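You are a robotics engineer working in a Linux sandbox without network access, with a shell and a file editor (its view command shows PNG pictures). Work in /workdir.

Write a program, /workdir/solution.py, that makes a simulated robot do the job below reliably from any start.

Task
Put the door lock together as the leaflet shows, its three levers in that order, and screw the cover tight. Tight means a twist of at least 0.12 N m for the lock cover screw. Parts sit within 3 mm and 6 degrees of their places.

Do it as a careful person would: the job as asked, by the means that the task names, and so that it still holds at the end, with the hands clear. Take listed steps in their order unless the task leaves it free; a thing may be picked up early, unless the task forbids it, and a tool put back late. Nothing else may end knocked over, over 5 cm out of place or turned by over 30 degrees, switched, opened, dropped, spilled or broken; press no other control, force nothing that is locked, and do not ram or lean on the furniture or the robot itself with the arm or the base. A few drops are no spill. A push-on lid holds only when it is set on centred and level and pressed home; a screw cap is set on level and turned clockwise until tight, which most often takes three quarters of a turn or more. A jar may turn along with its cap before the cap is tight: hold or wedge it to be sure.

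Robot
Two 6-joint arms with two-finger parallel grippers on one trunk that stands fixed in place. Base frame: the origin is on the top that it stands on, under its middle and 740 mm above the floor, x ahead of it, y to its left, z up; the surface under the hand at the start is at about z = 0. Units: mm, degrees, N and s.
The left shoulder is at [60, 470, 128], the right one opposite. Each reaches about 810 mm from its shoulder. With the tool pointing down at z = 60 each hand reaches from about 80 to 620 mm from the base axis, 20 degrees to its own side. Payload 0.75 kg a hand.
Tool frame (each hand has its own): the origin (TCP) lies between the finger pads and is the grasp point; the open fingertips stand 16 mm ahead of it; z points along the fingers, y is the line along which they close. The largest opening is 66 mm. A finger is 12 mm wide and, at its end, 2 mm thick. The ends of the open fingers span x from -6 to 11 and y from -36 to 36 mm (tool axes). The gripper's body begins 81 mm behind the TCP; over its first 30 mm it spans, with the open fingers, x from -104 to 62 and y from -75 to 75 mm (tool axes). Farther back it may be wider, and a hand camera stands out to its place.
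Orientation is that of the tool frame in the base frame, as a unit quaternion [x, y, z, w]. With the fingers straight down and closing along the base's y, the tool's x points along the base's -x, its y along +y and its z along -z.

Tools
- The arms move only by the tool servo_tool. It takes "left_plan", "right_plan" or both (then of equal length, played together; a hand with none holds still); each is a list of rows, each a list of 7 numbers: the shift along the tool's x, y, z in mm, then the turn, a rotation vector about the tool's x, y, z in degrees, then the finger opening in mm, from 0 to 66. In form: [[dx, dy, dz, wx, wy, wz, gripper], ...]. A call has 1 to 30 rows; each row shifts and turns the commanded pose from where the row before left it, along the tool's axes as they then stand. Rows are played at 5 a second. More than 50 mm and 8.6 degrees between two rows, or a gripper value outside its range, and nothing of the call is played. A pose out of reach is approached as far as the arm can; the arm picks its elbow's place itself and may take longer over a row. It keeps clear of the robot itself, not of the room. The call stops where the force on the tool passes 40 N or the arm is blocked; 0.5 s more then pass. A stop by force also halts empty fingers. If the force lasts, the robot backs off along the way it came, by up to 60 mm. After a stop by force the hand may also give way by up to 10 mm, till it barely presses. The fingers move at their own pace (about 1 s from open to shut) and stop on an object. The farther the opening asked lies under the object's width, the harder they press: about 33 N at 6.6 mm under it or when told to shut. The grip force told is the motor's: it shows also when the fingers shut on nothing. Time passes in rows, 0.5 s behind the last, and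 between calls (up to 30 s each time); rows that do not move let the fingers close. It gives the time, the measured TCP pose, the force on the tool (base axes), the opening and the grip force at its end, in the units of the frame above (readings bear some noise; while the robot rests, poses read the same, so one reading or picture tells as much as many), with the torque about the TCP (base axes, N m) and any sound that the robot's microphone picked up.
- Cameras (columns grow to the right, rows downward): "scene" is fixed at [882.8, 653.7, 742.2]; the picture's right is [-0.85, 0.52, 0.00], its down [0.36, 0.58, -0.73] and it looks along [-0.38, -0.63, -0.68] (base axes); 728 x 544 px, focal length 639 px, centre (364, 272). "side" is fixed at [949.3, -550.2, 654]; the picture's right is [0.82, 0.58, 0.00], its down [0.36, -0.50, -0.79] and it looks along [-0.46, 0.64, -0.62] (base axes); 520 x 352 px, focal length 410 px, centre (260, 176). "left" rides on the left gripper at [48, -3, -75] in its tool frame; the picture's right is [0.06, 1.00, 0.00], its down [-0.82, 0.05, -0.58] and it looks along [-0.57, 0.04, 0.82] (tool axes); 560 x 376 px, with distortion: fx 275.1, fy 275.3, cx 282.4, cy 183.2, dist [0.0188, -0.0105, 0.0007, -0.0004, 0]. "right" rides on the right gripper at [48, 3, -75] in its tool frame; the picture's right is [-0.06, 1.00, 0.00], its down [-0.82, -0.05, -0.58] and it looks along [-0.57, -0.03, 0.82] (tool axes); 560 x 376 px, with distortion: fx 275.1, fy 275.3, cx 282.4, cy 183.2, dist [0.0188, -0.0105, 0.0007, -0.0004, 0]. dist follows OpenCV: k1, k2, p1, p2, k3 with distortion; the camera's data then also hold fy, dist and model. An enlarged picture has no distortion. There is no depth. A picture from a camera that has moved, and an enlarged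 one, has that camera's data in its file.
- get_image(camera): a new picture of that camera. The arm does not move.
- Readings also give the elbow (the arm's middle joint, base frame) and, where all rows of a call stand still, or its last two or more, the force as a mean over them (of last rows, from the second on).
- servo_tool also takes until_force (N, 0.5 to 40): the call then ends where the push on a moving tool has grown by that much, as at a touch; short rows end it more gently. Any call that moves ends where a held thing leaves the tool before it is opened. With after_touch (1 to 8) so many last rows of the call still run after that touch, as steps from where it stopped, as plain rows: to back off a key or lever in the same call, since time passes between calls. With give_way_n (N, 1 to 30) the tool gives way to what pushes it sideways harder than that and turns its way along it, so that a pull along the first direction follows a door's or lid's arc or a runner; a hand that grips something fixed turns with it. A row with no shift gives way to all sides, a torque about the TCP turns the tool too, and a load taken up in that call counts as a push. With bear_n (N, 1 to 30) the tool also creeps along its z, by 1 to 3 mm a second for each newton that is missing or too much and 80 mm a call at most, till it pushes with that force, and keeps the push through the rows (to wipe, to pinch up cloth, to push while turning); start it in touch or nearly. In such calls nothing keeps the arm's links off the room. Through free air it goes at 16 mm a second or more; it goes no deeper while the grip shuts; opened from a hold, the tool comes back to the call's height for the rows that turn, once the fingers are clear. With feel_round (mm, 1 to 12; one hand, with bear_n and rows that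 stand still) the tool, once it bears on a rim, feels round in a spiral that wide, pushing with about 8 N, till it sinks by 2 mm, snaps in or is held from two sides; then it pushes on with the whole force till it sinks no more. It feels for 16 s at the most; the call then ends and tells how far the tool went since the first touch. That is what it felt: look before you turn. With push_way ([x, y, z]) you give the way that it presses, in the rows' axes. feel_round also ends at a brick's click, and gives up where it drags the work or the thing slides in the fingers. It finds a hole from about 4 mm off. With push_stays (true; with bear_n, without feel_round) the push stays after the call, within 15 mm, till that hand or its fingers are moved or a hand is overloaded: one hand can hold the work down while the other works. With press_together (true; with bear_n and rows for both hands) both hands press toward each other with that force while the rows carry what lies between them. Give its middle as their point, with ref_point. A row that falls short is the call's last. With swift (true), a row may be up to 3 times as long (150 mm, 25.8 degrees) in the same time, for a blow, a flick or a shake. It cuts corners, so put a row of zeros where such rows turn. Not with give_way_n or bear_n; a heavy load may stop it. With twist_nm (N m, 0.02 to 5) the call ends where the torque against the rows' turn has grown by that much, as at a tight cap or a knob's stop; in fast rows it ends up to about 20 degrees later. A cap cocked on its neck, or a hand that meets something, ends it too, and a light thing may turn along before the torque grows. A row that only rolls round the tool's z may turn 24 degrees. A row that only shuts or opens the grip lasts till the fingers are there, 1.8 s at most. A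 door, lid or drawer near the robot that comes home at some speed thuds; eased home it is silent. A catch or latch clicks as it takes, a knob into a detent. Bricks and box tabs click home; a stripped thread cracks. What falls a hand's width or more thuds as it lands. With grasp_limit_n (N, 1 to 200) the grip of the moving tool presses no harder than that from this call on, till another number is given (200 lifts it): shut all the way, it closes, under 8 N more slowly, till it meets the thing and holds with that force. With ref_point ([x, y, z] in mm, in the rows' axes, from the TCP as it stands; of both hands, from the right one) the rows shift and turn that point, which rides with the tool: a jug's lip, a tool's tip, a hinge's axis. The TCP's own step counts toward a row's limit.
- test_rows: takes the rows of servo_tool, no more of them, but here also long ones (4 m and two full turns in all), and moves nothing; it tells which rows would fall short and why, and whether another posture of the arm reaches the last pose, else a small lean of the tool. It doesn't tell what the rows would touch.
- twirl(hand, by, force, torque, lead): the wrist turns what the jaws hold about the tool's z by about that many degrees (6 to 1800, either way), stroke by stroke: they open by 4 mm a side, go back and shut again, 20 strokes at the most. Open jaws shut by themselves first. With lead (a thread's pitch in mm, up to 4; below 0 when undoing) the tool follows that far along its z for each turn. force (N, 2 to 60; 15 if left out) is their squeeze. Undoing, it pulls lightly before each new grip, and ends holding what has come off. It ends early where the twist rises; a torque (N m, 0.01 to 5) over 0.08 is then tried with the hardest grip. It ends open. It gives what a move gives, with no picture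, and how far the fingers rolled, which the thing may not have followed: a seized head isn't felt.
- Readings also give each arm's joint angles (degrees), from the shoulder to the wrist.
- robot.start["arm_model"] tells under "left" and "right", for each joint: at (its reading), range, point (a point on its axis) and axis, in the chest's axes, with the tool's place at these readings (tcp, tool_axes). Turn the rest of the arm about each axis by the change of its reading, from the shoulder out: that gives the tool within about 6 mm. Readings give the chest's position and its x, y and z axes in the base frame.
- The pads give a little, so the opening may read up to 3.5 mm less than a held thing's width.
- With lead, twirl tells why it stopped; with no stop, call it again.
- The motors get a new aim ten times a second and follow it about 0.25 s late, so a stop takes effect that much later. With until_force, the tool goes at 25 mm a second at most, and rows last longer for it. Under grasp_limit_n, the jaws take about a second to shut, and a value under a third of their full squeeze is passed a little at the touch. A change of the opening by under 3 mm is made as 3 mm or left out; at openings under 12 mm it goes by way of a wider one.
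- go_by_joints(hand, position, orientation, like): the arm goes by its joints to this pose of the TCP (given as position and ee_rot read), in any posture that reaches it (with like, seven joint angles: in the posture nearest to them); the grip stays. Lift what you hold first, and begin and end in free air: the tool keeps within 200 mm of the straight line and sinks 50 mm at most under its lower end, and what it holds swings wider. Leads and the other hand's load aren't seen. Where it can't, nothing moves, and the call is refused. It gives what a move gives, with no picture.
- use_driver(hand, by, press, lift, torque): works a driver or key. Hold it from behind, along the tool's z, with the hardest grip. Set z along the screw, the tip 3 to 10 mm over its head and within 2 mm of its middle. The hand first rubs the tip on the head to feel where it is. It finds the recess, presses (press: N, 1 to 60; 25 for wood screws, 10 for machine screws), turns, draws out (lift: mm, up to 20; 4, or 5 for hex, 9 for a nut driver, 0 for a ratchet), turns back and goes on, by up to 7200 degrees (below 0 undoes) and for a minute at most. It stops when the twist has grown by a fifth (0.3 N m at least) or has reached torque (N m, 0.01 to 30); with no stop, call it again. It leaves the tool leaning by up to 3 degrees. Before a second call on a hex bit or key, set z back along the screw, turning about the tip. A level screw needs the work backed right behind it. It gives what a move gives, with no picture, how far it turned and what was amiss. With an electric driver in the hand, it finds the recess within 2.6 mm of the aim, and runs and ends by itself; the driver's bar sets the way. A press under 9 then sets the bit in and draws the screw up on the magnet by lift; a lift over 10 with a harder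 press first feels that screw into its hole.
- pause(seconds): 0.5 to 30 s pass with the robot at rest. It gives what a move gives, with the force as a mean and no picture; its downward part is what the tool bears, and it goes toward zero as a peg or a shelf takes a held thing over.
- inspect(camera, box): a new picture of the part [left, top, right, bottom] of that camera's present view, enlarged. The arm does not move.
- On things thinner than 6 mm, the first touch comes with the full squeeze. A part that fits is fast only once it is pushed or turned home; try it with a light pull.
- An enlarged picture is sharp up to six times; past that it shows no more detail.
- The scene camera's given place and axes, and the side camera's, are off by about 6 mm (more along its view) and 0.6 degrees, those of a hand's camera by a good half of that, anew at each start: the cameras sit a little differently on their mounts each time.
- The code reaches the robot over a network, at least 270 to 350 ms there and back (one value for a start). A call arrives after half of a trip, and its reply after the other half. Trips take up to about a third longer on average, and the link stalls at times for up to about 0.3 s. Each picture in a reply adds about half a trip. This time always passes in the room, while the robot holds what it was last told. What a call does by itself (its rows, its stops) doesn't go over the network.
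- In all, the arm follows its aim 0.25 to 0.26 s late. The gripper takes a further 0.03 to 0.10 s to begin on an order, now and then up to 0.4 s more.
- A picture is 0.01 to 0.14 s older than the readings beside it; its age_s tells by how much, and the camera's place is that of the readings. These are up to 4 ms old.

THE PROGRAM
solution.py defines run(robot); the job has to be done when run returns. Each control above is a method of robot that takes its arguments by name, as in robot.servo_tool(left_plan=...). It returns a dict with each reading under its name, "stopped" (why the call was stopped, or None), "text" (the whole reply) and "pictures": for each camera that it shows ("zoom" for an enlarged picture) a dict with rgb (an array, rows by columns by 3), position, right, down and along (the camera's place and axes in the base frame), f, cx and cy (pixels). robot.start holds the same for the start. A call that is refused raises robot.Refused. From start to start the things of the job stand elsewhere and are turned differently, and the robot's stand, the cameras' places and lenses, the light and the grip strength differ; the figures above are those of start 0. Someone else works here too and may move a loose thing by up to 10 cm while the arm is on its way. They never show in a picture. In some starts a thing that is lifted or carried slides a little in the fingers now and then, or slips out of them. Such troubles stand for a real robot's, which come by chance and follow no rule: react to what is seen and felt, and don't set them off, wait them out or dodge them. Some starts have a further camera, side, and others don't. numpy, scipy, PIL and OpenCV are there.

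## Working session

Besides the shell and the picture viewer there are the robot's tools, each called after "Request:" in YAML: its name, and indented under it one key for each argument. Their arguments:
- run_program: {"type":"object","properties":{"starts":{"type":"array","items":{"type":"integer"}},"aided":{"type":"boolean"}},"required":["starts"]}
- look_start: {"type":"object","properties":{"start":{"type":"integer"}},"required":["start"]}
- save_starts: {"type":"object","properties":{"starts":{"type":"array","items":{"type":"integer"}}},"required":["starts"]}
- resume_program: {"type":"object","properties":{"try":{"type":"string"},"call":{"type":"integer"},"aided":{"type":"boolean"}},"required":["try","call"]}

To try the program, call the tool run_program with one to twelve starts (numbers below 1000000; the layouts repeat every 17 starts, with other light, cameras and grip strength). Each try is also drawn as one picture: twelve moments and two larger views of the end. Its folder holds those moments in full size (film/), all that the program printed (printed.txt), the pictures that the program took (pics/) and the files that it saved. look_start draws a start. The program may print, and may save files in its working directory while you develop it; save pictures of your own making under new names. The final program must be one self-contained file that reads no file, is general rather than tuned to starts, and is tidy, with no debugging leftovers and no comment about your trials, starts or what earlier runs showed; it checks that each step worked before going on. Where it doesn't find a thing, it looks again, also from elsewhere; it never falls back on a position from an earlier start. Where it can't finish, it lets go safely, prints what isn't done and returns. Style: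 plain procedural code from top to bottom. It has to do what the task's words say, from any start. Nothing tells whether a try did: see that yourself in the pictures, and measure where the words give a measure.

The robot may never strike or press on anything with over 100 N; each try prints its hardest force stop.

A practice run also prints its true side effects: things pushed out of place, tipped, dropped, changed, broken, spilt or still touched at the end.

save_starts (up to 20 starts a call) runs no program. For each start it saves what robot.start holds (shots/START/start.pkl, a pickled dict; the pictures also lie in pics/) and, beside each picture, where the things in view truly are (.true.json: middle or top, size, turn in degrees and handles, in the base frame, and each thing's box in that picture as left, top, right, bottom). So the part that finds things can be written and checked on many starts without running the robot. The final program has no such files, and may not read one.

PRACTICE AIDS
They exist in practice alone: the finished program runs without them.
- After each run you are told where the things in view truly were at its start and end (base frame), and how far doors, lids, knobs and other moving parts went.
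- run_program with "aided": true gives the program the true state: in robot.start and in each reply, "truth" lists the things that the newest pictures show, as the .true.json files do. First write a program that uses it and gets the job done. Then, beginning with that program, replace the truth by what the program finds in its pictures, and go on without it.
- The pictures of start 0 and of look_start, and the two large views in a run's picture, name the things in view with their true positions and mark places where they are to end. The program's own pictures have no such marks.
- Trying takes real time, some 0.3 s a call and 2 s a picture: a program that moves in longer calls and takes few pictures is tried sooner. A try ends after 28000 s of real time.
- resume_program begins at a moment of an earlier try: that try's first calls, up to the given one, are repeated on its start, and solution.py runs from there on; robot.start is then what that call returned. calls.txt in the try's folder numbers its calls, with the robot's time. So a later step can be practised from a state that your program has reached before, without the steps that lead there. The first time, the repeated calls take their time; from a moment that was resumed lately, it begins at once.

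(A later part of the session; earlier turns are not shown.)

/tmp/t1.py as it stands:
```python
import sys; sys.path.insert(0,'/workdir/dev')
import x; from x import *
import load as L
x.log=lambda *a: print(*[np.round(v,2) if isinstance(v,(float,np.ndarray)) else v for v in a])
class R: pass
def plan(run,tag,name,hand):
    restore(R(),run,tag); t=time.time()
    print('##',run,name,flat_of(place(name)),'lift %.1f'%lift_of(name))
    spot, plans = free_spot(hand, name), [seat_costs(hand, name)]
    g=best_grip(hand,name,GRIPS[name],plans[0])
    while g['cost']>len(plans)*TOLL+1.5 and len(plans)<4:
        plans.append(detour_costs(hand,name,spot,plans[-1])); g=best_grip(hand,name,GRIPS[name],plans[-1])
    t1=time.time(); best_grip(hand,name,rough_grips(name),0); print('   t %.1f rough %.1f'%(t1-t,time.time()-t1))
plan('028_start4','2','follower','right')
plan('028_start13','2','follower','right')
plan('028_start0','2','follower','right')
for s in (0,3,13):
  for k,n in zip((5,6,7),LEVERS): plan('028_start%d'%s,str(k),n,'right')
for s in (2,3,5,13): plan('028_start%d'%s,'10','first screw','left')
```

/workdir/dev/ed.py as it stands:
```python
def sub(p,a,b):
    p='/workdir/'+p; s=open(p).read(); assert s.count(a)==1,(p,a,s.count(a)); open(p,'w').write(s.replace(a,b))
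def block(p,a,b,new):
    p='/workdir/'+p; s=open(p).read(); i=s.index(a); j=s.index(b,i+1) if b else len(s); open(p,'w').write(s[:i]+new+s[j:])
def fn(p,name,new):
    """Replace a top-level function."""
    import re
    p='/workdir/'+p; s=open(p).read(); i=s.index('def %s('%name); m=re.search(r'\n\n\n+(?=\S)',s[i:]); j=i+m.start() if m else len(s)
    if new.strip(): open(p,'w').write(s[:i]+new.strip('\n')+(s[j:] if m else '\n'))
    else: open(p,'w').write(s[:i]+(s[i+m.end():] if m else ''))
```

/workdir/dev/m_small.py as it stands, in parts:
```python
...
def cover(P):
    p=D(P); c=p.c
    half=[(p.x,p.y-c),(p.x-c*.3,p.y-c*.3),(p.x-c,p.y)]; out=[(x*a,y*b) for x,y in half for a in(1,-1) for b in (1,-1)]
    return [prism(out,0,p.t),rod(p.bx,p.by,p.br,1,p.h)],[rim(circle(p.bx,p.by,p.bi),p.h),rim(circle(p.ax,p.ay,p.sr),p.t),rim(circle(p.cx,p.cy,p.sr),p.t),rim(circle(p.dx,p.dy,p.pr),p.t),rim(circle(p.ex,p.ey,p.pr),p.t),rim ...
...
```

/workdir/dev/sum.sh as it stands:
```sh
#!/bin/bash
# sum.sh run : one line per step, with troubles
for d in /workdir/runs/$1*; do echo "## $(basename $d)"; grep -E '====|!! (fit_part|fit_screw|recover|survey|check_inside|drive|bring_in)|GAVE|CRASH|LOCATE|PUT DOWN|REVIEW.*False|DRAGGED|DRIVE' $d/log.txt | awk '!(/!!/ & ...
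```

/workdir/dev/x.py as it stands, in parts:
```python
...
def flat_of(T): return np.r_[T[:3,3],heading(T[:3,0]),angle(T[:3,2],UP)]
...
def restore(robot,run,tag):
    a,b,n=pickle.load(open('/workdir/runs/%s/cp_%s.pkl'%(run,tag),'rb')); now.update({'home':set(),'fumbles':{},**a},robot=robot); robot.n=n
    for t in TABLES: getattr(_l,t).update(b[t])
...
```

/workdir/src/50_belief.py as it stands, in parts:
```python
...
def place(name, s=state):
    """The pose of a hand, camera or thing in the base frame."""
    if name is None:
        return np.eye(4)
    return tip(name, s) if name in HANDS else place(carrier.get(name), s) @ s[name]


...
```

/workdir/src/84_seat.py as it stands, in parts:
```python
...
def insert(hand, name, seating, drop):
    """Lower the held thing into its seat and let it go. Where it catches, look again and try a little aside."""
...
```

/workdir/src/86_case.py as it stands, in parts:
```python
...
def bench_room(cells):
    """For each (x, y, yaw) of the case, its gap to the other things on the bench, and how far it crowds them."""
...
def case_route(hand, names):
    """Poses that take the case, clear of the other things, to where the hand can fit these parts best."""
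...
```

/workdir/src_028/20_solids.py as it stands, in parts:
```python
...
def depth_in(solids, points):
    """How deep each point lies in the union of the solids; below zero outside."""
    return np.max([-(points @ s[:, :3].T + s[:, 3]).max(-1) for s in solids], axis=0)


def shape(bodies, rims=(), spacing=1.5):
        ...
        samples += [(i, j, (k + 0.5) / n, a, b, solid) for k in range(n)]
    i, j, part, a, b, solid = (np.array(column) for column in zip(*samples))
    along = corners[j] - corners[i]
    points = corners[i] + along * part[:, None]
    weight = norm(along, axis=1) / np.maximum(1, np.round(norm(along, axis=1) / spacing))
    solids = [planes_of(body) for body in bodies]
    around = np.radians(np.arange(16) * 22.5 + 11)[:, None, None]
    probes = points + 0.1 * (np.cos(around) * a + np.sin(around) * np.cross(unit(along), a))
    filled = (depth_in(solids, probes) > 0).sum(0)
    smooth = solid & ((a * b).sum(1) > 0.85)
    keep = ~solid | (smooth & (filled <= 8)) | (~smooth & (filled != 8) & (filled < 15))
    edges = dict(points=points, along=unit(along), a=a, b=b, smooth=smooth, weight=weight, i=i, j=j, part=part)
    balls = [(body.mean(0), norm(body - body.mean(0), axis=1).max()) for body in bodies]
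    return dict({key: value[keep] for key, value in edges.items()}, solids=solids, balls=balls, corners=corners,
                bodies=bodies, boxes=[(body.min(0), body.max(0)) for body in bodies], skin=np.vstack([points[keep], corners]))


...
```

```bash
cd /workdir && cat solution.py; cat dev/rec.py; free -m; cat > /tmp/t3.py <<'EOF'
exec(open('/tmp/t1.py').read().split("plan('028_start4'")[0])
import resource
print(resource.getrusage(0).ru_maxrss/1024)
plan('028_start5','10','first screw','left')
print(resource.getrusage(0).ru_maxrss/1024)
restore(R(),'028_start2','1')
for s in (1,2,3,5,6,13):
    restore(R(),'028_start%d'%s,'1'); t=time.time()
    r=case_route('right',PARTS[:7]); print(s,flat_of(place('case'))[[0,1,3]],r and flat_of(r[-1])[[0,1,3]],len(r),[bench_room(flat_of(p)[[0,1,3]][None]) for p in r[-1:]],'%.1f'%(time.time()-t))
print(resource.getrusage(0).ru_maxrss/1024)
EOF
python /tmp/t3.py | cut -c1-200; grep -h "DRAG " runs/028_start{1,2,3,5,6,13}/log.txt | cut -c1-120
```

```text
import sys; sys.path.insert(0,'/workdir/dev')
from x import *
def run(robot): go(robot)
"""Development only: records all calls of a try, and loads them again with their pictures."""
import pickle,glob,os,time
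import numpy as np
class Rec:
    def __init__(s,robot):
        s._r=robot; s.start=robot.start; s.Refused=robot.Refused; s._f=open('log.pkl','wb'); s._put('start',{},robot.start); s.tag=None; s.n=0
    def _put(s,name,k,r):
        r=dict(r); r['pictures']={c:{a:b for a,b in p.items() if a!='rgb'} for c,p in r.get('pictures',{}).items()}
        pickle.dump((name,k,r,getattr(s,'tag',None) if name!='start' else None),s._f); s._f.flush()
    def __getattr__(s,name):
        if name.startswith('_'): raise AttributeError(name)
        def call(**k):
            s.n+=1; r=getattr(s._r,name)(**k); s._put(name,k,r); return r
        return call
def load(d):
    L=[]
    with open(d+'/log.pkl','rb') as f:
        while True:
            try: L.append(pickle.load(f))
            except (EOFError,pickle.UnpicklingError): break
    files=sorted(glob.glob(d+'/pics/*.png'),key=lambda f:int(os.path.basename(f).split('_')[0]))
    for n,k,r,t in L:
        for c,p in r['pictures'].items():
            f=[x for x in files if x.endswith('_'+c+'.png')]
            if f: p['file']=f[0]; files.remove(f[0])
    return L
def rgb(p):
    from PIL import Image
    if 'rgb' not in p: p['rgb']=np.array(Image.open(p['file']).convert('RGB'))
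    return p
               total        used        free      shared  buff/cache   available
Mem:            3984         389        3515          13         321        3594
Swap:              0           0           0
288.33203125
## 028_start5 first screw [478.21 251.46   2.61  38.29  76.38] lift 0.6
best_grip left first screw  5.02 w 9.0 14 lean 28 [-0.   -0.52 11.33]
best_grip left first screw  5.02 w 9.0 14 lean 28 [-0.   -0.52 11.33]
best_grip left first screw ROUGH 3.76 w 12.57 28 lean 15 [-1.01 -2.24  9.21]
   t 16.7 rough 1.1
329.76171875
1 [434.28 -23.72  93.89] [384.28 -23.72  93.89] 5 [(array([19.58], dtype=float32), array([4.42], dtype=float32))] 15.5
2 [454.14  37.28 -11.08] [384.14 -34.72   0.92] 7 [(array([12.], dtype=float32), array([4.], dtype=float32))] 0.3
3 [506.83  32.32 -29.25] [386.83 -51.68  -5.25] 12 [(array([26.], dtype=float32), array([0.], dtype=float32))] 0.2
5 [ 411.14  101.79 -170.58] [361.14  41.79  93.42] 16 [(array([20.], dtype=float32), array([4.], dtype=float32))] 0.2
6 [ 501.37   25.7  -168.19] [381.37  25.7   89.81] 17 [(array([14.39], dtype=float32), array([9.21], dtype=float32))] 0.2
13 [513.04  24.48 -80.97] [423.04 -47.52  -8.97] 12 [(array([17.58], dtype=float32), array([2.], dtype=float32))] 0.2
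329.76171875
  88.9 DRAG right case [434.28 -23.72  93.89] -> [374.28 -47.72  93.89] 6
 112.5 DRAG right case [454.14  37.28 -11.08] -> [374.14 -34.72   0.92] 8
1100.6 DRAG left case [372.49 -35.4    1.66] -> [382.49 120.6    1.66] 13
 139.9 DRAG left case [506.83  32.32 -29.25] -> [376.83 -63.68 -11.25] 13
 734.6 DRAG left case [386.17 -56.16 -10.4 ] -> [366.17  99.84   1.6 ] 13
 128.2 DRAG left case [ 411.14  101.79 -170.58] -> [361.14  17.79  99.42] 15
 188.7 DRAG right case [364.18  17.92  98.71] -> [344.18  17.92  92.71] 2
 221.0 DRAG right case [365.57  16.9   99.  ] -> [345.57  16.9   93.  ] 2
 675.0 DRAG left case [339.86  19.12  92.69] -> [339.86  79.12  92.69] 5
 103.7 DRAG right case [ 501.37   25.7  -168.19] -> [381.37  13.7   83.81] 18
 137.5 DRAG right case [430.59  31.89 124.82] -> [370.59  19.89  88.82] 6
 178.3 DRAG right case [367.88  18.88  88.14] -> [337.88 -17.12  88.14] 3
  84.2 DRAG left case [513.04  24.48 -80.97] -> [383.04 -23.52 -92.97] 13
 719.6 DRAG left case [387.13 -20.86 -93.12] -> [ 407.13   87.14 -105.12] 9
```

```bash
cd /workdir && python - <<'EOF'
import sys; sys.path.insert(0,'/workdir/dev')
from ed import *
sub('src/20_solids.py','filled = (depth_in(solids, probes) > 0).sum(0)','filled = sum(depth_in(solids, ring) > 0 for ring in probes)')
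EOF
python /tmp/t4.py
df -h /workdir | tail -1; du -sh runs
```

```text
libs [('VmHWM', '79924 kB'), ('RssAnon', '37332 kB'), ('RssFile', '42592 kB')]
src/30_models.py 0.3 [('VmHWM', '101784 kB'), ('RssAnon', '48008 kB'), ('RssFile', '45612 kB')]
src/80_grips.py 0.3 [('VmHWM', '101784 kB'), ('RssAnon', '50468 kB'), ('RssFile', '45612 kB')]
/dev/vda        252G  4.3G   77G   6% /
2.8G	runs
```

```bash
cd /workdir && ls runs | tail -3 && cat solution.py && python -c "
import sys; sys.path.insert(0,'dev')
import x; print([s[0] for s in x.STEPS])" && python -m pyflakes --version 2>&1 | head -1; cat src/*.py > /tmp/all.py; python - <<'EOF'
import ast,builtins
t=ast.parse(open('/tmp/all.py').read())
defined=set(dir(builtins))
for n in ast.walk(t):
    if isinstance(n,(ast.FunctionDef,ast.ClassDef)): defined.add(n.name)
    elif isinstance(n,ast.Name) and isinstance(n.ctx,ast.Store): defined.add(n.id)
    elif isinstance(n,ast.arg): defined.add(n.arg)
    elif isinstance(n,ast.alias): defined.add((n.asname or n.name).split('.')[0])
    elif isinstance(n,ast.ExceptHandler) and n.name: defined.add(n.name)
used={n.id for n in ast.walk(t) if isinstance(n,ast.Name) and isinstance(n.ctx,ast.Load)}
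print('undefined',used-defined)
top={n.name for n in t.body if isinstance(n,ast.FunctionDef)}
print('unused',top-used)
for f in t.body:
    if isinstance(f,ast.FunctionDef):
        loc={n.id for n in ast.walk(f) if isinstance(n,ast.Name) and isinstance(n.ctx,ast.Store)}|{n.arg for n in ast.walk(f) if isinstance(n,ast.arg)}
        called={n.func.id for n in ast.walk(f) if isinstance(n,ast.Call) and isinstance(n.func,ast.Name)}
        if loc&top&called: print('shadow',f.name,loc&top&called)
EOF
```

```text
028_start4
028_start5
028_start6
import sys; sys.path.insert(0,'/workdir/dev')
from x import *
def run(robot): go(robot)
['finding the parts', 'fitting the latch', 'fitting the follower', 'fitting the spring', 'fitting the dead bolt', 'fitting the brass lever', 'fitting the blued lever', 'fitting the copper lever', 'fitting the cover', 'fitting the first screw', 'fitting the second screw', 'tightening the screws', 'putting the driver back']
python3.13: No module named pyflakes
undefined set()
unused {'level'}
```

Request:
run_program:
  starts: [4,5,7,8,9,10,11,12,13,14,15,16]
  aided: true

```text
start 4: the program ran to its end; ended at 597 s after 427 calls; force stops 0; side effects: none; picture: runs/029_start4/film.png
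truly, at the start (base frame, mm): rim lock case middle [498.0, -6.0, 25.0], turned -13.0 degrees; latch bolt middle [287.0, -359.0, 14.0], turned 26.0 degrees; latch spring middle [438.0, -207.0, 14.0], turned -26.0 degrees; spindle follower middle [504.0, -170.0, 8.0], turned 33.0 degrees; dead bolt middle [363.0, -175.0, 13.0], turned 178.0 degrees; brass lock lever middle [495.0, -343.0, 19.0], turned 88.0 degrees; blued lock lever middle [450.0, -342.0, 19.0], turned 88.0 degrees; copper lock lever middle [540.0, -344.0, 19.0], turned 88.0 degrees; lock cover middle [606.0, 325.0, 20.0], turned 64.0 degrees; lock cover screw middle [515.0, 193.0, 13.0], turned -7.0 degrees; lock cover screw middle [463.0, 214.0, 13.0], turned -177.0 degrees; lock leaflet middle [171.0, -81.0, 133.0], turned 87.0 degrees; short screwdriver middle [412.0, 316.0, 57.0], turned -79.0 degrees; lock cover board middle [492.0, 267.0, 23.0], turned 95.0 degrees; lock parts board middle [437.0, -289.0, 9.0], turned 88.0 degrees
truly, at the end (base frame, mm): rim lock case middle [383.0, -63.0, 25.0], turned 0.0 degrees; latch bolt middle [352.0, -41.0, 35.0], turned -1.0 degrees; latch spring middle [421.0, -36.0, 33.0], turned 180.0 degrees; spindle follower middle [386.0, -61.0, 36.0], turned 46.0 degrees; dead bolt middle [363.0, -175.0, 13.0], turned 178.0 degrees; brass lock lever middle [495.0, -343.0, 19.0], turned 88.0 degrees; blued lock lever middle [450.0, -342.0, 19.0], turned 88.0 degrees; copper lock lever middle [540.0, -344.0, 19.0], turned 88.0 degrees; lock cover middle [606.0, 325.0, 20.0], turned 64.0 degrees; lock cover screw middle [515.0, 193.0, 13.0], turned -7.0 degrees; lock cover screw middle [463.0, 214.0, 13.0], turned -177.0 degrees; short screwdriver middle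 [412.0, 316.0, 57.0], turned -79.0 degrees; lock parts board middle [437.0, -289.0, 9.0], turned 88.0 degrees; lock cover board middle [492.0, 267.0, 23.0], turned 95.0 degrees
GAVE UP fitting the dead bolt the dead bolt offers the right hand no grip

start 5: the program ran to its end; ended at 1353 s after 928 calls; force stops 0; side effects: none; picture: runs/029_start5/film.png
truly, at the start (base frame, mm): rim lock case middle [403.0, 101.0, 25.0], turned -172.0 degrees; latch bolt middle [344.0, -125.0, 16.0], turned -124.0 degrees; latch spring middle [540.0, -108.0, 14.0], turned 113.0 degrees; spindle follower middle [507.0, -167.0, 17.0], turned -174.0 degrees; dead bolt middle [435.0, -206.0, 25.0], turned 79.0 degrees; brass lock lever middle [543.0, -241.0, 19.0], turned 95.0 degrees; blued lock lever middle [498.0, -245.0, 19.0], turned 95.0 degrees; copper lock lever middle [588.0, -237.0, 19.0], turned 95.0 degrees; lock cover middle [602.0, 436.0, 18.0], turned -31.0 degrees; lock cover screw middle [602.0, 278.0, 13.0], turned -130.0 degrees; lock cover screw middle [481.0, 248.0, 4.0], turned -5.0 degrees; lock leaflet middle [159.0, 65.0, 133.0], turned 91.0 degrees; short screwdriver middle [427.0, 429.0, 57.0], turned -94.0 degrees; lock cover board middle [491.0, 361.0, 23.0], turned 81.0 degrees
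truly, at the end (base frame, mm): rim lock case middle [345.0, 100.0, 25.0], turned 84.0 degrees; latch bolt middle [320.0, 70.0, 35.0], turned 84.0 degrees; spindle follower middle [343.0, 102.0, 36.0], turned -53.0 degrees; dead bolt middle [368.0, 72.0, 36.0], turned 83.0 degrees; brass lock lever middle [370.0, 92.0, 33.0], turned 84.0 degrees; blued lock lever middle [371.0, 92.0, 36.0], turned 84.0 degrees; copper lock lever middle [370.0, 92.0, 39.0], turned 84.0 degrees; lock cover middle [346.0, 100.0, 51.0], turned 84.0 degrees; lock cover screw middle [363.0, 153.0, 43.0], turned -137.0 degrees; lock cover screw middle [340.0, 69.0, 43.0], turned -89.0 degrees; short screwdriver middle [424.0, 429.0, 57.0], turned -95.0 degrees; lock cover board middle [490.0, 362.0, 23.0], turned 81.0 degrees; laser level middle [230.0, 920.0, 95.0], turned -90.0 degrees; lock parts board middle [479.0, -195.0, 9.0], turned 95.0 degrees

start 7: the program ran to its end; ended at 746 s after 532 calls; force stops 0; side effects: none; picture: runs/029_start7/film.png
truly, at the start (base frame, mm): rim lock case middle [528.0, 20.0, 25.0], turned -164.0 degrees; latch bolt middle [380.0, -155.0, 16.0], turned 2.0 degrees; latch spring middle [587.0, -212.0, 14.0], turned 63.0 degrees; spindle follower middle [432.0, -224.0, 17.0], turned -103.0 degrees; dead bolt middle [432.0, -342.0, 8.0], turned -3.0 degrees; brass lock lever middle [514.0, -280.0, 19.0], turned 85.0 degrees; blued lock lever middle [469.0, -276.0, 19.0], turned 85.0 degrees; copper lock lever middle [559.0, -284.0, 19.0], turned 85.0 degrees; lock cover middle [519.0, 302.0, 23.0], turned -92.0 degrees; lock cover screw middle [603.0, 299.0, 13.0], turned 54.0 degrees; lock cover screw middle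 [521.0, 176.0, 13.0], turned 151.0 degrees; lock leaflet middle [181.0, 124.0, 133.0], turned 86.0 degrees; short screwdriver middle [397.0, 308.0, 57.0], turned -80.0 degrees; lock cover board middle [476.0, 258.0, 23.0], turned 95.0 degrees; lock parts board middle [459.0, -223.0, 9.0], turned 85.0 degrees
truly, at the end (base frame, mm): rim lock case middle [381.0, -19.0, 25.0], turned 177.0 degrees; latch bolt middle [412.0, -43.0, 35.0], turned 177.0 degrees; spindle follower middle [379.0, -22.0, 36.0], turned -144.0 degrees; dead bolt middle [408.0, 6.0, 36.0], turned 177.0 degrees; brass lock lever middle [388.0, 7.0, 33.0], turned 179.0 degrees; blued lock lever middle [388.0, 6.0, 36.0], turned 177.0 degrees; copper lock lever middle [468.0, -107.0, 2.0], turned 175.0 degrees; lock cover middle [519.0, 302.0, 23.0], turned -92.0 degrees; lock cover screw middle [603.0, 299.0, 13.0], turned 54.0 degrees; lock cover screw middle [521.0, 176.0, 13.0], turned 151.0 degrees; short screwdriver middle [397.0, 308.0, 57.0], turned -80.0 degrees; laser level middle [230.0, 870.0, 95.0], turned -90.0 degrees; lock cover board middle [476.0, 258.0, 23.0], turned 95.0 degrees; lock parts board middle [459.0, -223.0, 9.0], turned 85.0 degrees
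truly, parts that move: laser level switch turns from -10 (shut) to 10 (open) degrees: -10 at the start, -10 to -10 on the way, -10 at the end
GAVE UP fitting the copper lever the copper lever offers the right hand no grip

start 8: the program ran to its end; ended at 4350 s after 3096 calls; force stops 2, the hardest at 46 N; side effects: none; picture: runs/029_start8/film.png
truly, at the start (base frame, mm): rim lock case middle [475.0, 86.0, 25.0], turned -3.0 degrees; latch bolt middle [254.0, -174.0, 7.0], turned -102.0 degrees; latch spring middle [508.0, -115.0, 14.0], turned -130.0 degrees; spindle follower middle [461.0, -128.0, 17.0], turned 4.0 degrees; dead bolt middle [578.0, -127.0, 18.0], turned -25.0 degrees; brass lock lever middle [562.0, -253.0, 19.0], turned 93.0 degrees; blued lock lever middle [518.0, -255.0, 19.0], turned 93.0 degrees; copper lock lever middle [607.0, -250.0, 19.0], turned 93.0 degrees; lock cover middle [555.0, 308.0, 24.0], turned 118.0 degrees; lock cover screw middle [444.0, 319.0, 13.0], turned -111.0 degrees; lock cover screw middle [455.0, 359.0, 13.0], turned -97.0 degrees; lock leaflet middle [198.0, 134.0, 133.0], turned 99.0 degrees; lock parts board middle [500.0, -204.0, 9.0], turned 93.0 degrees; short screwdriver middle [408.0, 416.0, 57.0], turned -86.0 degrees; lock cover board middle [481.0, 358.0, 23.0], turned 89.0 degrees
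truly, at the end (base frame, mm): rim lock case middle [413.0, 160.0, 25.0], turned 8.0 degrees; latch bolt middle [377.0, 177.0, 35.0], turned 8.0 degrees; latch spring middle [444.0, 192.0, 33.0], turned -173.0 degrees; spindle follower middle [414.0, 162.0, 36.0], turned -131.0 degrees; dead bolt middle [391.0, 130.0, 36.0], turned 8.0 degrees; brass lock lever middle [412.0, 132.0, 33.0], turned 11.0 degrees; blued lock lever middle [412.0, 132.0, 36.0], turned 12.0 degrees; copper lock lever middle [412.0, 132.0, 39.0], turned 12.0 degrees; lock cover middle [555.0, 308.0, 24.0], turned 118.0 degrees; lock cover screw middle [444.0, 319.0, 13.0], turned -111.0 degrees; lock cover screw middle [455.0, 359.0, 13.0], turned -97.0 degrees; short screwdriver middle [408.0, 416.0, 57.0], turned -86.0 degrees; lock cover board middle [481.0, 358.0, 23.0], turned 89.0 degrees; laser level middle [230.0, 920.0, 95.0], turned -90.0 degrees; lock parts board middle [500.0, -204.0, 9.0], turned 93.0 degrees
GAVE UP fitting the cover the copper lever is nowhere to be seen

start 9: the program ran to its end; ended at 1459 s after 955 calls; force stops 0; side effects: none; picture: runs/029_start9/film.png
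truly, at the start (base frame, mm): rim lock case middle [436.0, 15.0, 25.0], turned 174.0 degrees; latch bolt middle [322.0, -321.0, 12.0], turned 40.0 degrees; latch spring middle [536.0, -286.0, 14.0], turned 74.0 degrees; spindle follower middle [591.0, -296.0, 17.0], turned 15.0 degrees; dead bolt middle [483.0, -199.0, 17.0], turned 156.0 degrees; brass lock lever middle [534.0, -355.0, 19.0], turned 83.0 degrees; blued lock lever middle [490.0, -350.0, 19.0], turned 83.0 degrees; copper lock lever middle [579.0, -360.0, 19.0], turned 83.0 degrees; lock cover middle [576.0, 269.0, 23.0], turned -57.0 degrees; lock cover screw middle [460.0, 282.0, 13.0], turned -68.0 degrees; lock cover screw middle [453.0, 250.0, 13.0], turned 174.0 degrees; lock leaflet middle [192.0, 66.0, 133.0], turned 84.0 degrees; short screwdriver middle [430.0, 335.0, 57.0], turned -101.0 degrees; lock cover board middle [485.0, 260.0, 23.0], turned 73.0 degrees; lock parts board middle [481.0, -296.0, 9.0], turned 83.0 degrees
truly, at the end (base frame, mm): rim lock case middle [401.0, 98.0, 25.0], turned 166.0 degrees; latch bolt middle [426.0, 68.0, 35.0], turned 166.0 degrees; latch spring middle [359.0, 81.0, 33.0], turned -14.0 degrees; spindle follower middle [399.0, 96.0, 36.0], turned 27.0 degrees; dead bolt middle [433.0, 116.0, 36.0], turned 166.0 degrees; brass lock lever middle [412.0, 121.0, 33.0], turned 163.0 degrees; blued lock lever middle [412.0, 121.0, 36.0], turned 162.0 degrees; copper lock lever middle [412.0, 120.0, 39.0], turned 162.0 degrees; lock cover middle [402.0, 98.0, 51.0], turned 166.0 degrees; lock cover screw middle [432.0, 88.0, 43.0], turned 4.0 degrees; lock cover screw middle [352.0, 123.0, 43.0], turned 122.0 degrees; short screwdriver middle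 [429.0, 336.0, 57.0], turned -131.0 degrees; laser level middle [230.0, 820.0, 95.0], turned -90.0 degrees; lock parts board middle [481.0, -296.0, 9.0], turned 83.0 degrees; lock cover board middle [484.0, 260.0, 23.0], turned 73.0 degrees

start 10: the program ran to its end; ended at 1673 s after 1110 calls; force stops 0; side effects: none; picture: runs/029_start10/film.png
truly, at the start (base frame, mm): rim lock case middle [509.0, 35.0, 25.0], turned -40.0 degrees; latch bolt middle [308.0, -267.0, 13.0], turned -3.0 degrees; latch spring middle [393.0, -154.0, 14.0], turned 18.0 degrees; spindle follower middle [408.0, -230.0, 17.0], turned -81.0 degrees; dead bolt middle [439.0, -182.0, 17.0], turned 94.0 degrees; brass lock lever middle [525.0, -293.0, 19.0], turned 94.0 degrees; blued lock lever middle [480.0, -296.0, 19.0], turned 94.0 degrees; copper lock lever middle [570.0, -289.0, 19.0], turned 94.0 degrees; lock cover middle [566.0, 372.0, 22.0], turned -26.0 degrees; lock cover screw middle [588.0, 260.0, 13.0], turned -56.0 degrees; lock cover screw middle [441.0, 369.0, 13.0], turned 135.0 degrees; lock leaflet middle [200.0, 142.0, 133.0], turned 89.0 degrees; lock parts board middle [461.0, -245.0, 9.0], turned 94.0 degrees; short screwdriver middle [389.0, 356.0, 57.0], turned -76.0 degrees; lock cover board middle [471.0, 312.0, 23.0], turned 99.0 degrees
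truly, at the end (base frame, mm): rim lock case middle [372.0, 94.0, 25.0], turned 89.0 degrees; latch bolt middle [349.0, 62.0, 35.0], turned 89.0 degrees; latch spring middle [345.0, 130.0, 33.0], turned -91.0 degrees; spindle follower middle [370.0, 96.0, 36.0], turned 135.0 degrees; dead bolt middle [397.0, 68.0, 36.0], turned 89.0 degrees; brass lock lever middle [398.0, 89.0, 33.0], turned 90.0 degrees; blued lock lever middle [398.0, 89.0, 36.0], turned 89.0 degrees; copper lock lever middle [398.0, 89.0, 39.0], turned 90.0 degrees; lock cover middle [371.0, 95.0, 51.0], turned 89.0 degrees; lock cover screw middle [369.0, 62.0, 43.0], turned -22.0 degrees; lock cover screw middle [385.0, 148.0, 43.0], turned -13.0 degrees; short screwdriver middle [389.0, 359.0, 57.0], turned -105.0 degrees; laser level switch middle [230.0, 870.0, 147.0], turned to -10.0 degrees (shut -10.0, open 10.0); lock cover board middle [471.0, 314.0, 23.0], turned 99.0 degrees; laser level middle [230.0, 870.0, 95.0], turned -90.0 degrees; lock parts board middle [461.0, -245.0, 9.0], turned 94.0 degrees
truly, parts that move: laser level switch turns from -10 (shut) to 10 (open) degrees: -10 at the start, -10 to -10 on the way, -10 at the end

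start 11: the program ran to its end; ended at 4474 s after 3658 calls; force stops 0; side effects: none; picture: runs/029_start11/film.png
truly, at the start (base frame, mm): rim lock case middle [422.0, 34.0, 25.0], turned -79.0 degrees; latch bolt middle [379.0, -313.0, 16.0], turned 0.0 degrees; latch spring middle [610.0, -134.0, 14.0], turned 73.0 degrees; spindle follower middle [466.0, -146.0, 17.0], turned -25.0 degrees; dead bolt middle [606.0, -189.0, 17.0], turned 1.0 degrees; brass lock lever middle [535.0, -270.0, 19.0], turned 87.0 degrees; blued lock lever middle [490.0, -268.0, 19.0], turned 87.0 degrees; copper lock lever middle [580.0, -272.0, 19.0], turned 87.0 degrees; lock cover middle [540.0, 252.0, 23.0], turned -153.0 degrees; lock cover screw middle [418.0, 189.0, 13.0], turned -112.0 degrees; lock cover screw middle [425.0, 325.0, 13.0], turned 85.0 degrees; short screwdriver middle [380.0, 339.0, 57.0], turned -84.0 degrees; lock leaflet middle [196.0, -62.0, 133.0], turned 92.0 degrees; lock cover board middle [455.0, 284.0, 23.0], turned 91.0 degrees
truly, at the end (base frame, mm): rim lock case middle [387.0, 80.0, 25.0], turned 90.0 degrees; latch bolt middle [365.0, 50.0, 35.0], turned 90.0 degrees; spindle follower middle [384.0, 83.0, 36.0], turned 131.0 degrees; dead bolt middle [412.0, 55.0, 36.0], turned 90.0 degrees; brass lock lever middle [411.0, 75.0, 33.0], turned 86.0 degrees; blued lock lever middle [411.0, 75.0, 36.0], turned 86.0 degrees; copper lock lever middle [411.0, 75.0, 39.0], turned 86.0 degrees; lock cover middle [386.0, 81.0, 51.0], turned 90.0 degrees; lock cover screw middle [385.0, 49.0, 44.0], turned 81.0 degrees; lock cover screw middle [425.0, 325.0, 13.0], turned 85.0 degrees; short screwdriver middle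 [380.0, 338.0, 57.0], turned -84.0 degrees; laser level middle [230.0, 870.0, 95.0], turned -90.0 degrees; lock cover board middle [456.0, 283.0, 23.0], turned 91.0 degrees; lock parts board middle [478.0, -215.0, 9.0], turned 87.0 degrees
GAVE UP fitting the second screw the second screw is nowhere to be seen

start 12: the program ran to its end; ended at 1408 s after 955 calls; force stops 0; side effects: none; picture: runs/029_start12/film.png
truly, at the start (base frame, mm): rim lock case middle [423.0, 36.0, 25.0], turned 3.0 degrees; latch bolt middle [372.0, -265.0, 16.0], turned 130.0 degrees; latch spring middle [578.0, -179.0, 15.0], turned 177.0 degrees; spindle follower middle [514.0, -122.0, 9.0], turned 90.0 degrees; dead bolt middle [574.0, -129.0, 16.0], turned 61.0 degrees; brass lock lever middle [560.0, -290.0, 19.0], turned 88.0 degrees; blued lock lever middle [515.0, -289.0, 19.0], turned 88.0 degrees; copper lock lever middle [605.0, -291.0, 19.0], turned 88.0 degrees; lock cover middle [606.0, 211.0, 17.0], turned 105.0 degrees; lock cover screw middle [461.0, 348.0, 13.0], turned -175.0 degrees; lock cover screw middle [441.0, 232.0, 13.0], turned -109.0 degrees; short screwdriver middle [391.0, 325.0, 57.0], turned -82.0 degrees; lock leaflet middle [179.0, 10.0, 133.0], turned 90.0 degrees; lock cover board middle [468.0, 271.0, 23.0], turned 92.0 degrees
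truly, at the end (base frame, mm): rim lock case middle [360.0, 61.0, 25.0], turned 89.0 degrees; latch bolt middle [337.0, 30.0, 35.0], turned 89.0 degrees; spindle follower middle [357.0, 64.0, 36.0], turned -47.0 degrees; dead bolt middle [385.0, 35.0, 36.0], turned 89.0 degrees; brass lock lever middle [385.0, 56.0, 33.0], turned 88.0 degrees; blued lock lever middle [384.0, 56.0, 36.0], turned 86.0 degrees; copper lock lever middle [384.0, 56.0, 39.0], turned 87.0 degrees; lock cover middle [360.0, 62.0, 51.0], turned 90.0 degrees; lock cover screw middle [372.0, 115.0, 43.0], turned -163.0 degrees; lock cover screw middle [357.0, 29.0, 43.0], turned 24.0 degrees; short screwdriver middle [391.0, 326.0, 57.0], turned -112.0 degrees; laser level middle [230.0, 870.0, 95.0], turned -90.0 degrees; lock cover board middle [468.0, 272.0, 23.0], turned 92.0 degrees; lock parts board middle [501.0, -236.0, 9.0], turned 89.0 degrees
truly, parts that move: laser level switch turns from -10 (shut) to 10 (open) degrees: -10 at the start, -10 to -10 on the way, -10 at the end

start 13: the program ran to its end; ended at 1872 s after 965 calls; force stops 0; side effects: none; picture: runs/029_start13/film.png
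truly, at the start (base frame, mm): rim lock case middle [520.0, 28.0, 25.0], turned -80.0 degrees; latch bolt middle [352.0, -331.0, 16.0], turned -20.0 degrees; latch spring middle [545.0, -221.0, 14.0], turned 2.0 degrees; spindle follower middle [634.0, -249.0, 8.0], turned 78.0 degrees; dead bolt middle [387.0, -247.0, 20.0], turned 157.0 degrees; brass lock lever middle [518.0, -303.0, 19.0], turned 81.0 degrees; blued lock lever middle [474.0, -296.0, 19.0], turned 81.0 degrees; copper lock lever middle [562.0, -310.0, 19.0], turned 81.0 degrees; lock cover middle [566.0, 251.0, 20.0], turned 144.0 degrees; lock cover screw middle [404.0, 299.0, 13.0], turned -161.0 degrees; lock cover screw middle [439.0, 189.0, 4.0], turned -121.0 degrees; lock leaflet middle [163.0, -50.0, 133.0], turned 90.0 degrees; short screwdriver middle [386.0, 369.0, 57.0], turned -92.0 degrees; lock cover board middle [453.0, 303.0, 23.0], turned 83.0 degrees
truly, at the end (base frame, mm): rim lock case middle [390.0, 92.0, 25.0], turned -92.0 degrees; latch bolt middle [414.0, 122.0, 35.0], turned -92.0 degrees; spindle follower middle [392.0, 90.0, 36.0], turned -45.0 degrees; dead bolt middle [366.0, 120.0, 36.0], turned -92.0 degrees; brass lock lever middle [364.0, 98.0, 33.0], turned -91.0 degrees; blued lock lever middle [365.0, 98.0, 36.0], turned -93.0 degrees; copper lock lever middle [365.0, 98.0, 39.0], turned -92.0 degrees; lock cover middle [390.0, 92.0, 51.0], turned -92.0 degrees; lock cover screw middle [394.0, 124.0, 44.0], turned -92.0 degrees; lock cover screw middle [440.0, 189.0, 4.0], turned -121.0 degrees; short screwdriver middle [385.0, 368.0, 57.0], turned -92.0 degrees; lock cover board middle [451.0, 303.0, 23.0], turned 83.0 degrees; laser level middle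 [230.0, 870.0, 95.0], turned -90.0 degrees; lock parts board middle [467.0, -243.0, 9.0], turned 81.0 degrees
GAVE UP fitting the second screw the fingers did not get hold of the second screw

start 14: the program ran to its end; ended at 1729 s after 1117 calls; force stops 1, the hardest at 45 N; side effects: none; picture: runs/029_start14/film.png
truly, at the start (base frame, mm): rim lock case middle [506.0, 77.0, 25.0], turned 175.0 degrees; latch bolt middle [357.0, -243.0, 16.0], turned 89.0 degrees; latch spring middle [589.0, -177.0, 14.0], turned -76.0 degrees; spindle follower middle [472.0, -178.0, 17.0], turned 107.0 degrees; dead bolt middle [377.0, -82.0, 18.0], turned -153.0 degrees; brass lock lever middle [514.0, -251.0, 19.0], turned 83.0 degrees; blued lock lever middle [469.0, -245.0, 19.0], turned 83.0 degrees; copper lock lever middle [559.0, -256.0, 19.0], turned 83.0 degrees; lock cover middle [597.0, 353.0, 20.0], turned -50.0 degrees; lock cover screw middle [438.0, 386.0, 13.0], turned -34.0 degrees; short screwdriver middle [403.0, 433.0, 57.0], turned -87.0 degrees; lock leaflet middle [179.0, 39.0, 133.0], turned 96.0 degrees; lock cover board middle [475.0, 373.0, 23.0], turned 88.0 degrees
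truly, at the end (base frame, mm): rim lock case middle [311.0, 55.0, 25.0], turned 92.0 degrees; latch bolt middle [290.0, 24.0, 35.0], turned 92.0 degrees; spindle follower middle [309.0, 57.0, 36.0], turned -42.0 degrees; dead bolt middle [338.0, 32.0, 36.0], turned 92.0 degrees; brass lock lever middle [339.0, 52.0, 33.0], turned 96.0 degrees; blued lock lever middle [339.0, 52.0, 36.0], turned 96.0 degrees; copper lock lever middle [337.0, 51.0, 39.0], turned 92.0 degrees; lock cover middle [311.0, 55.0, 51.0], turned 93.0 degrees; lock cover screw middle [321.0, 109.0, 43.0], turned -21.0 degrees; short screwdriver middle [437.0, 419.0, 57.0], turned -92.0 degrees; lock cover board middle [508.0, 357.0, 23.0], turned 87.0 degrees; laser level middle [230.0, 920.0, 95.0], turned -90.0 degrees; lock parts board middle [460.0, -192.0, 9.0], turned 83.0 degrees
truly, parts that move: laser level switch turns from -10 (shut) to 10 (open) degrees: -10 at the start, -10 to -10 on the way, -10 at the end

start 15: the program ran to its end; ended at 2318 s after 1524 calls; force stops 8, the hardest at 42 N; side effects: none; picture: runs/029_start15/film.png
truly, at the start (base frame, mm): rim lock case middle [499.0, 16.0, 25.0], turned -15.0 degrees; latch bolt middle [242.0, -247.0, 7.0], turned -94.0 degrees; latch spring middle [394.0, -162.0, 14.0], turned -56.0 degrees; spindle follower middle [462.0, -157.0, 17.0], turned -58.0 degrees; dead bolt middle [490.0, -225.0, 20.0], turned -159.0 degrees; brass lock lever middle [531.0, -310.0, 19.0], turned 91.0 degrees; blued lock lever middle [486.0, -311.0, 19.0], turned 91.0 degrees; copper lock lever middle [576.0, -308.0, 19.0], turned 91.0 degrees; lock cover middle [551.0, 375.0, 21.0], turned -85.0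 degrees; lock cover screw middle [520.0, 228.0, 13.0], turned -35.0 degrees; lock cover screw middle [582.0, 262.0, 13.0], turned -54.0 degrees; lock leaflet middle [199.0, 60.0, 133.0], turned 86.0 degrees; lock parts board middle [469.0, -259.0, 9.0], turned 91.0 degrees; short screwdriver middle [402.0, 351.0, 57.0], turned -82.0 degrees; lock cover board middle [479.0, 298.0, 23.0], turned 93.0 degrees
truly, at the end (base frame, mm): rim lock case middle [385.0, 83.0, 25.0], turned 93.0 degrees; latch bolt middle [365.0, 50.0, 35.0], turned 93.0 degrees; latch spring middle [357.0, 117.0, 33.0], turned -87.0 degrees; spindle follower middle [383.0, 85.0, 36.0], turned 138.0 degrees; dead bolt middle [413.0, 58.0, 36.0], turned 93.0 degrees; brass lock lever middle [413.0, 79.0, 33.0], turned 97.0 degrees; blued lock lever middle [413.0, 79.0, 36.0], turned 97.0 degrees; copper lock lever middle [413.0, 79.0, 39.0], turned 97.0 degrees; lock cover middle [385.0, 82.0, 51.0], turned 94.0 degrees; lock cover screw middle [385.0, 51.0, 44.0], turned 57.0 degrees; lock cover screw middle [416.0, 493.0, 4.0], turned 141.0 degrees; short screwdriver middle [363.0, 395.0, 57.0], turned -65.0 degrees; lock cover board middle [453.0, 366.0, 23.0], turned 110.0 degrees; laser level middle [230.0, 870.0, 95.0], turned -90.0 degrees; lock parts board middle [470.0, -259.0, 9.0], turned 91.0 degrees
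GAVE UP fitting the second screw the second screw is not where it was

start 16: the program ran to its end; ended at 1420 s after 984 calls; force stops 0; side effects: none; picture: runs/029_start16/film.png
truly, at the start (base frame, mm): rim lock case middle [440.0, 33.0, 25.0], turned 12.0 degrees; latch bolt middle [329.0, -243.0, 15.0], turned 143.0 degrees; latch spring middle [585.0, -164.0, 14.0], turned 9.0 degrees; spindle follower middle [504.0, -227.0, 17.0], turned 28.0 degrees; dead bolt middle [441.0, -256.0, 25.0], turned 113.0 degrees; brass lock lever middle [554.0, -265.0, 19.0], turned 113.0 degrees; blued lock lever middle [512.0, -282.0, 19.0], turned 113.0 degrees; copper lock lever middle [595.0, -247.0, 19.0], turned 113.0 degrees; lock cover middle [604.0, 376.0, 21.0], turned -146.0 degrees; lock cover screw middle [483.0, 307.0, 13.0], turned -29.0 degrees; lock cover screw middle [548.0, 195.0, 4.0], turned -64.0 degrees; lock leaflet middle [177.0, 83.0, 133.0], turned 89.0 degrees; short screwdriver middle [421.0, 347.0, 57.0], turned -78.0 degrees; lock cover board middle [501.0, 300.0, 23.0], turned 97.0 degrees; lock parts board middle [478.0, -240.0, 9.0], turned 113.0 degrees
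truly, at the end (base frame, mm): rim lock case middle [370.0, 84.0, 25.0], turned 81.0 degrees; latch bolt middle [343.0, 55.0, 35.0], turned 81.0 degrees; latch spring middle [349.0, 123.0, 33.0], turned 82.0 degrees; spindle follower middle [369.0, 86.0, 36.0], turned -52.0 degrees; dead bolt middle [392.0, 54.0, 36.0], turned 81.0 degrees; brass lock lever middle [395.0, 75.0, 33.0], turned 81.0 degrees; blued lock lever middle [395.0, 75.0, 36.0], turned 82.0 degrees; copper lock lever middle [395.0, 75.0, 39.0], turned 81.0 degrees; lock cover middle [370.0, 83.0, 51.0], turned 81.0 degrees; lock cover screw middle [390.0, 135.0, 43.0], turned -78.0 degrees; short screwdriver middle [420.0, 348.0, 57.0], turned -108.0 degrees; laser level middle [230.0, 870.0, 95.0], turned -90.0 degrees; lock cover board middle [501.0, 301.0, 23.0], turned 97.0 degrees; lock parts board middle [478.0, -240.0, 9.0], turned 113.0 degrees
```

```bash
cd /workdir
grep -c CRASH runs/029*/log.txt | tr '\n' ' '; for s in 5 9 10 12 14 16 4 7; do dev/sum.sh 029_start$s 52 | sed -e 's/[0-9]* =\([0-9]*\) [a-z ]*/=\1/g' | cut -c1-1100; done
```

```text
runs/029_start10/log.txt:0 runs/029_start11/log.txt:0 runs/029_start12/log.txt:0 runs/029_start13/log.txt:0 runs/029_start14/log.txt:0 runs/029_start15/log.txt:0 runs/029_start16/log.txt:0 runs/029_start4/log.txt:0 runs/029_start5/log.txt:0 runs/029_start7/log.txt:0 runs/029_start8/log.txt:0 runs/029_start9/log.txt:0 ## 029_start5
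=0|=1|221 DRAGGED [350.95 40.49 88.34]|=2|=3|=4|=5|=6|=7|=8|642 DRAGGED [356.03 90.69 87.5 ]|670 !! bring_in the left arm was stopped: stopped in|670 LOCATE cover [604.26 434.19 47.19]|=9|=10|1008 PUT DOWN second screw [336.6 234.12 3.96 150. 7|1019 LOCATE second screw [335.14 234.07 4.68]|=11|1278 DRIVE first screw twist 0.27 [(-1, 0, -0.6, 0.5|1310 DRIVE second screw twist 0.33 [(6, 0, 0.6, 1, 3|=12|1353 =END None real 2544 cpu 160|
## 029_start9
=0|=1|178 DRAGGED [384.95 -70.02 172.84]|=2|=3|=4|=5|469 REVIEW brass lever False [-0.98 -0.61 7.47 -3.36|490 !! bring_in the brass lever lies otherwise than |=6|=7|=8|663 DRAGGED [400.52 91.13 167.01]|=9|781 PUT DOWN first screw [ 423.4 494.12 2.45 -147.56|794 LOCATE first screw [424.28 492.98 3.32]|=10|1023 !! bring_in the second screw is not where it wa|1028 LOCATE second screw [445.84 240.91 10.89]|1080 PUT DOWN second screw [416.6 494.12 2.47 150. 7|1094 LOCATE second screw [415.55 493.47 3.36]|=11|1375 DRIVE first screw twist 0.32 [(-8, 1, 0.7, -0, |1420 DRIVE second screw twist 0.30 [(-3, 2, 0.7, 1.1|=12|1459 =END None real 2854 cpu 190|
## 029_start10
=0|=1|161 DRAGGED [398.58 -35.46 2.17]|174 !! bring_in the latch is not where it was|174 LOCATE latch [ 307.34 -265.73 7.89]|233 REVIEW latch False [ 2.9 0.76 -0.16 0.32 -0.07 -|258 !! bring_in the right arm was stopped: stopped i|263 LOCATE latch [369.31 -7.46 44.25]|300 !! bring_in the latch is not where it was|300 LOCATE latch [381.67 9.07 45.44]|=2|=3|426 REVIEW spring False [ 1.91 -0.99 4.4 0.22 0.57 2|480 REVIEW spring False [-4.88 0.34 4.7 -0.54 3.15 -|486 !! bring_in the spring offers the right hand no |486 LOCATE spring [427.87 -2.7 34.89]|538 !! bring_in the spring is not where it was|538 LOCATE spring [447.19 9.12 51. ]|589 !! bring_in the spring is not where it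 was|589 LOCATE spring [447.19 9.25 50.99]|664 !! bring_in the fingers did not get hold of the |674 !! bring_in the spring offers the right hand no |674 LOCATE spring [433.68 -2.58 32.35]|=4|=5|=6|=7|=8|1015 DRAGGED [384.1 84.3 85.28]|=9|=10|1529 !! fit_screw the left arm was stopped: stopped |=11|1599 DRIVE first screw twist 0.33 [(4, 2, -1, -3.3, |1628 DRIVE second screw twist 0.26 [(7, 1, -0.8, 0.1|=12|1672 =END 
## 029_start12
=0|=1|171 DRAGGED [386.06 -41.23 2.46]|=2|257 PUT DOWN follower [ 410. -390. 0.5 90. 0. ]|268 LOCATE follower [ 405.29 -389.82 0.71]|=3|=4|=5|=6|=7|=8|643 DRAGGED [385.52 43.14 85.47]|679 DRAGGED [369.3 56.12 85.78]|718 !! bring_in the left arm was stopped: stopped in|718 LOCATE cover [368.41 69.17 92.49]|=9|834 PUT DOWN first screw [415.2 495.2 4.44 135. 76. |849 LOCATE first screw [414.2 496.03 5.02]|=10|=11|1329 DRIVE first screw twist 0.34 [(-3, 0, -0.2, -2.|1368 DRIVE second screw twist 0.36 [(3, 1, 1.1, -0.1|=12|1407 =END None real 2668 cpu 146|
## 029_start14
=0|=1|267 DRAGGED [340.61 56.26 92.78]|309 DRAGGED [322.03 28.96 92.64]|=2|=3|449 PUT DOWN spring [ 400. -350. 5.48 -75. 10. ]|462 LOCATE spring [ 399.64 -350.68 4.93]|=4|545 PUT DOWN dead bolt [ 410. -390. 0.5 -90. 0. ]|557 LOCATE dead bolt [ 405.33 -392.32 0.59]|=5|=6|=7|=8|=9|975 !! fit_screw the first screw is not where it was|975 LOCATE first screw [322.49 -2.57 41.3 ]|1037 PUT DOWN first screw [313.44 208.24 2.47 105. 7|1051 LOCATE first screw [312.57 209.98 3.3 ]|1314 !! fit_screw the left arm was stopped: stopped |=10|1329 !! bring_in the left arm was stopped: stopped i|1333 !! bring_in the second screw is not where it wa|1333 LOCATE second screw [445.9 386.32 11.88]|=11|1554 LOCATE tool board [476.8 371.99 -0.31]|1623 DRIVE first screw twist 0.33 [(-7, -1, 1, 0.1, |1685 DRIVE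 second screw twist 0.32 [(7, 0, -0.1, -0.|=12|1729 =END None real 3298 cpu 205|
## 029_start16
=0|=1|156 DRAGGED [411.31 -47.04 19.46]|170 !! bring_in the latch is not where it was|170 LOCATE latch [ 335.17 -243.38 8.65]|=2|=3|=4|=5|427 !! bring_in the right arm was stopped: stopped i|427 LOCATE brass lever [ 554.54 -267.03 53.68]|=6|=7|=8|660 DRAGGED [379.17 74.97 82.05]|=9|785 PUT DOWN first screw [415.2 495.2 2.72 135. 76. |798 LOCATE first screw [416.01 495.44 2.67]|=10|1084 PUT DOWN second screw [418.24 506.56 2.45 12.56|1096 LOCATE second screw [415.28 507.25 2.64]|1286 !! fit_screw the left arm was stopped: stopped |=11|1340 DRIVE first screw twist 0.33 [(1, 2, 0.3, 0.8, |1378 DRIVE second screw twist 0.23 [(-2, 2, -0.9, 0.|=12|1420 =END None real 2607 cpu 173|
## 029_start4
=0|=1|179 DRAGGED [378.66 -64.03 -0.05]|=2|258 PUT DOWN follower [ 422.25 -451.3 2.91 60. 20. ]|273 LOCATE follower [ 422.57 -451.05 2.31]|=3|=4|394 !! bring_in the dead bolt offers the right hand |394 LOCATE dead bolt [ 357.12 -180.13 7.27]|411 !! bring_in the dead bolt offers the right hand |411 LOCATE dead bolt [ 357.47 -179.81 7.34]|426 !! bring_in the dead bolt offers the right hand |426 LOCATE dead bolt [ 357.27 -179.9 7.23]|441 !! bring_in the dead bolt offers the right hand |441 LOCATE dead bolt [ 357.01 -180.63 7.15]|456 !! bring_in the dead bolt offers the right hand |456 LOCATE dead bolt [ 356.98 -180.05 7.11]|471 !! bring_in the dead bolt offers the right hand |471 LOCATE dead bolt [ 356.79 -180.49 7.09]|486 !! bring_in the dead bolt offers the right hand |486 LOCATE dead bolt [ 357.07 -180.11 7.39]|501 !! bring_in the dead bolt offers the right hand |501 LOCATE dead bolt [ 357.03 -180.16 7.21]|516 !! bring_in the dead bolt offers the right hand |516 LOCATE dead bolt [ 357.02 -180.24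 7.29]|531 !! bring_in the dead bolt offers the right hand |531 LOCATE dead bolt [ 356.75 
## 029_start7
=0|=1|126 !! fit_part the case is not where it was|126 LOCATE case [525.21 14.91 -0.09]|191 DRAGGED [380.38 -24.4 176.87]|=2|273 !! bring_in the right arm was stopped: stopped i|273 LOCATE follower [ 422.83 -208.09 74.42]|=3|330 !! bring_in the spring is not where it was|330 LOCATE spring [ 588.16 -236.16 24.1 ]|=4|=5|505 REVIEW brass lever False [-0.11 -0.55 1. 7.52 -0|=6|=7|594 !! bring_in the right arm was stopped: stopped i|594 LOCATE copper lever [438.79 -64.41 94.51]|603 !! bring_in the copper lever offers the right ha|603 LOCATE copper lever [ 470.17 -111.99 0.11]|614 !! bring_in the copper lever offers the right ha|614 LOCATE copper lever [ 469.85 -112.27 1.64]|625 !! bring_in the copper lever offers the right ha|625 LOCATE copper lever [ 469.61 -112.42 2.25]|636 !! bring_in the copper lever offers the right ha|636 LOCATE copper lever [ 469.94 -112.31 1.54]|647 !! bring_in the copper lever offers the right ha|647 LOCATE copper lever [ 469.58 -112.58 2.13]|658 !! bring_in the copper lever offers the right ha|658 LOCATE copper lever [ 469.87 -112.29 2.01]|669 !! bring_in the co
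```

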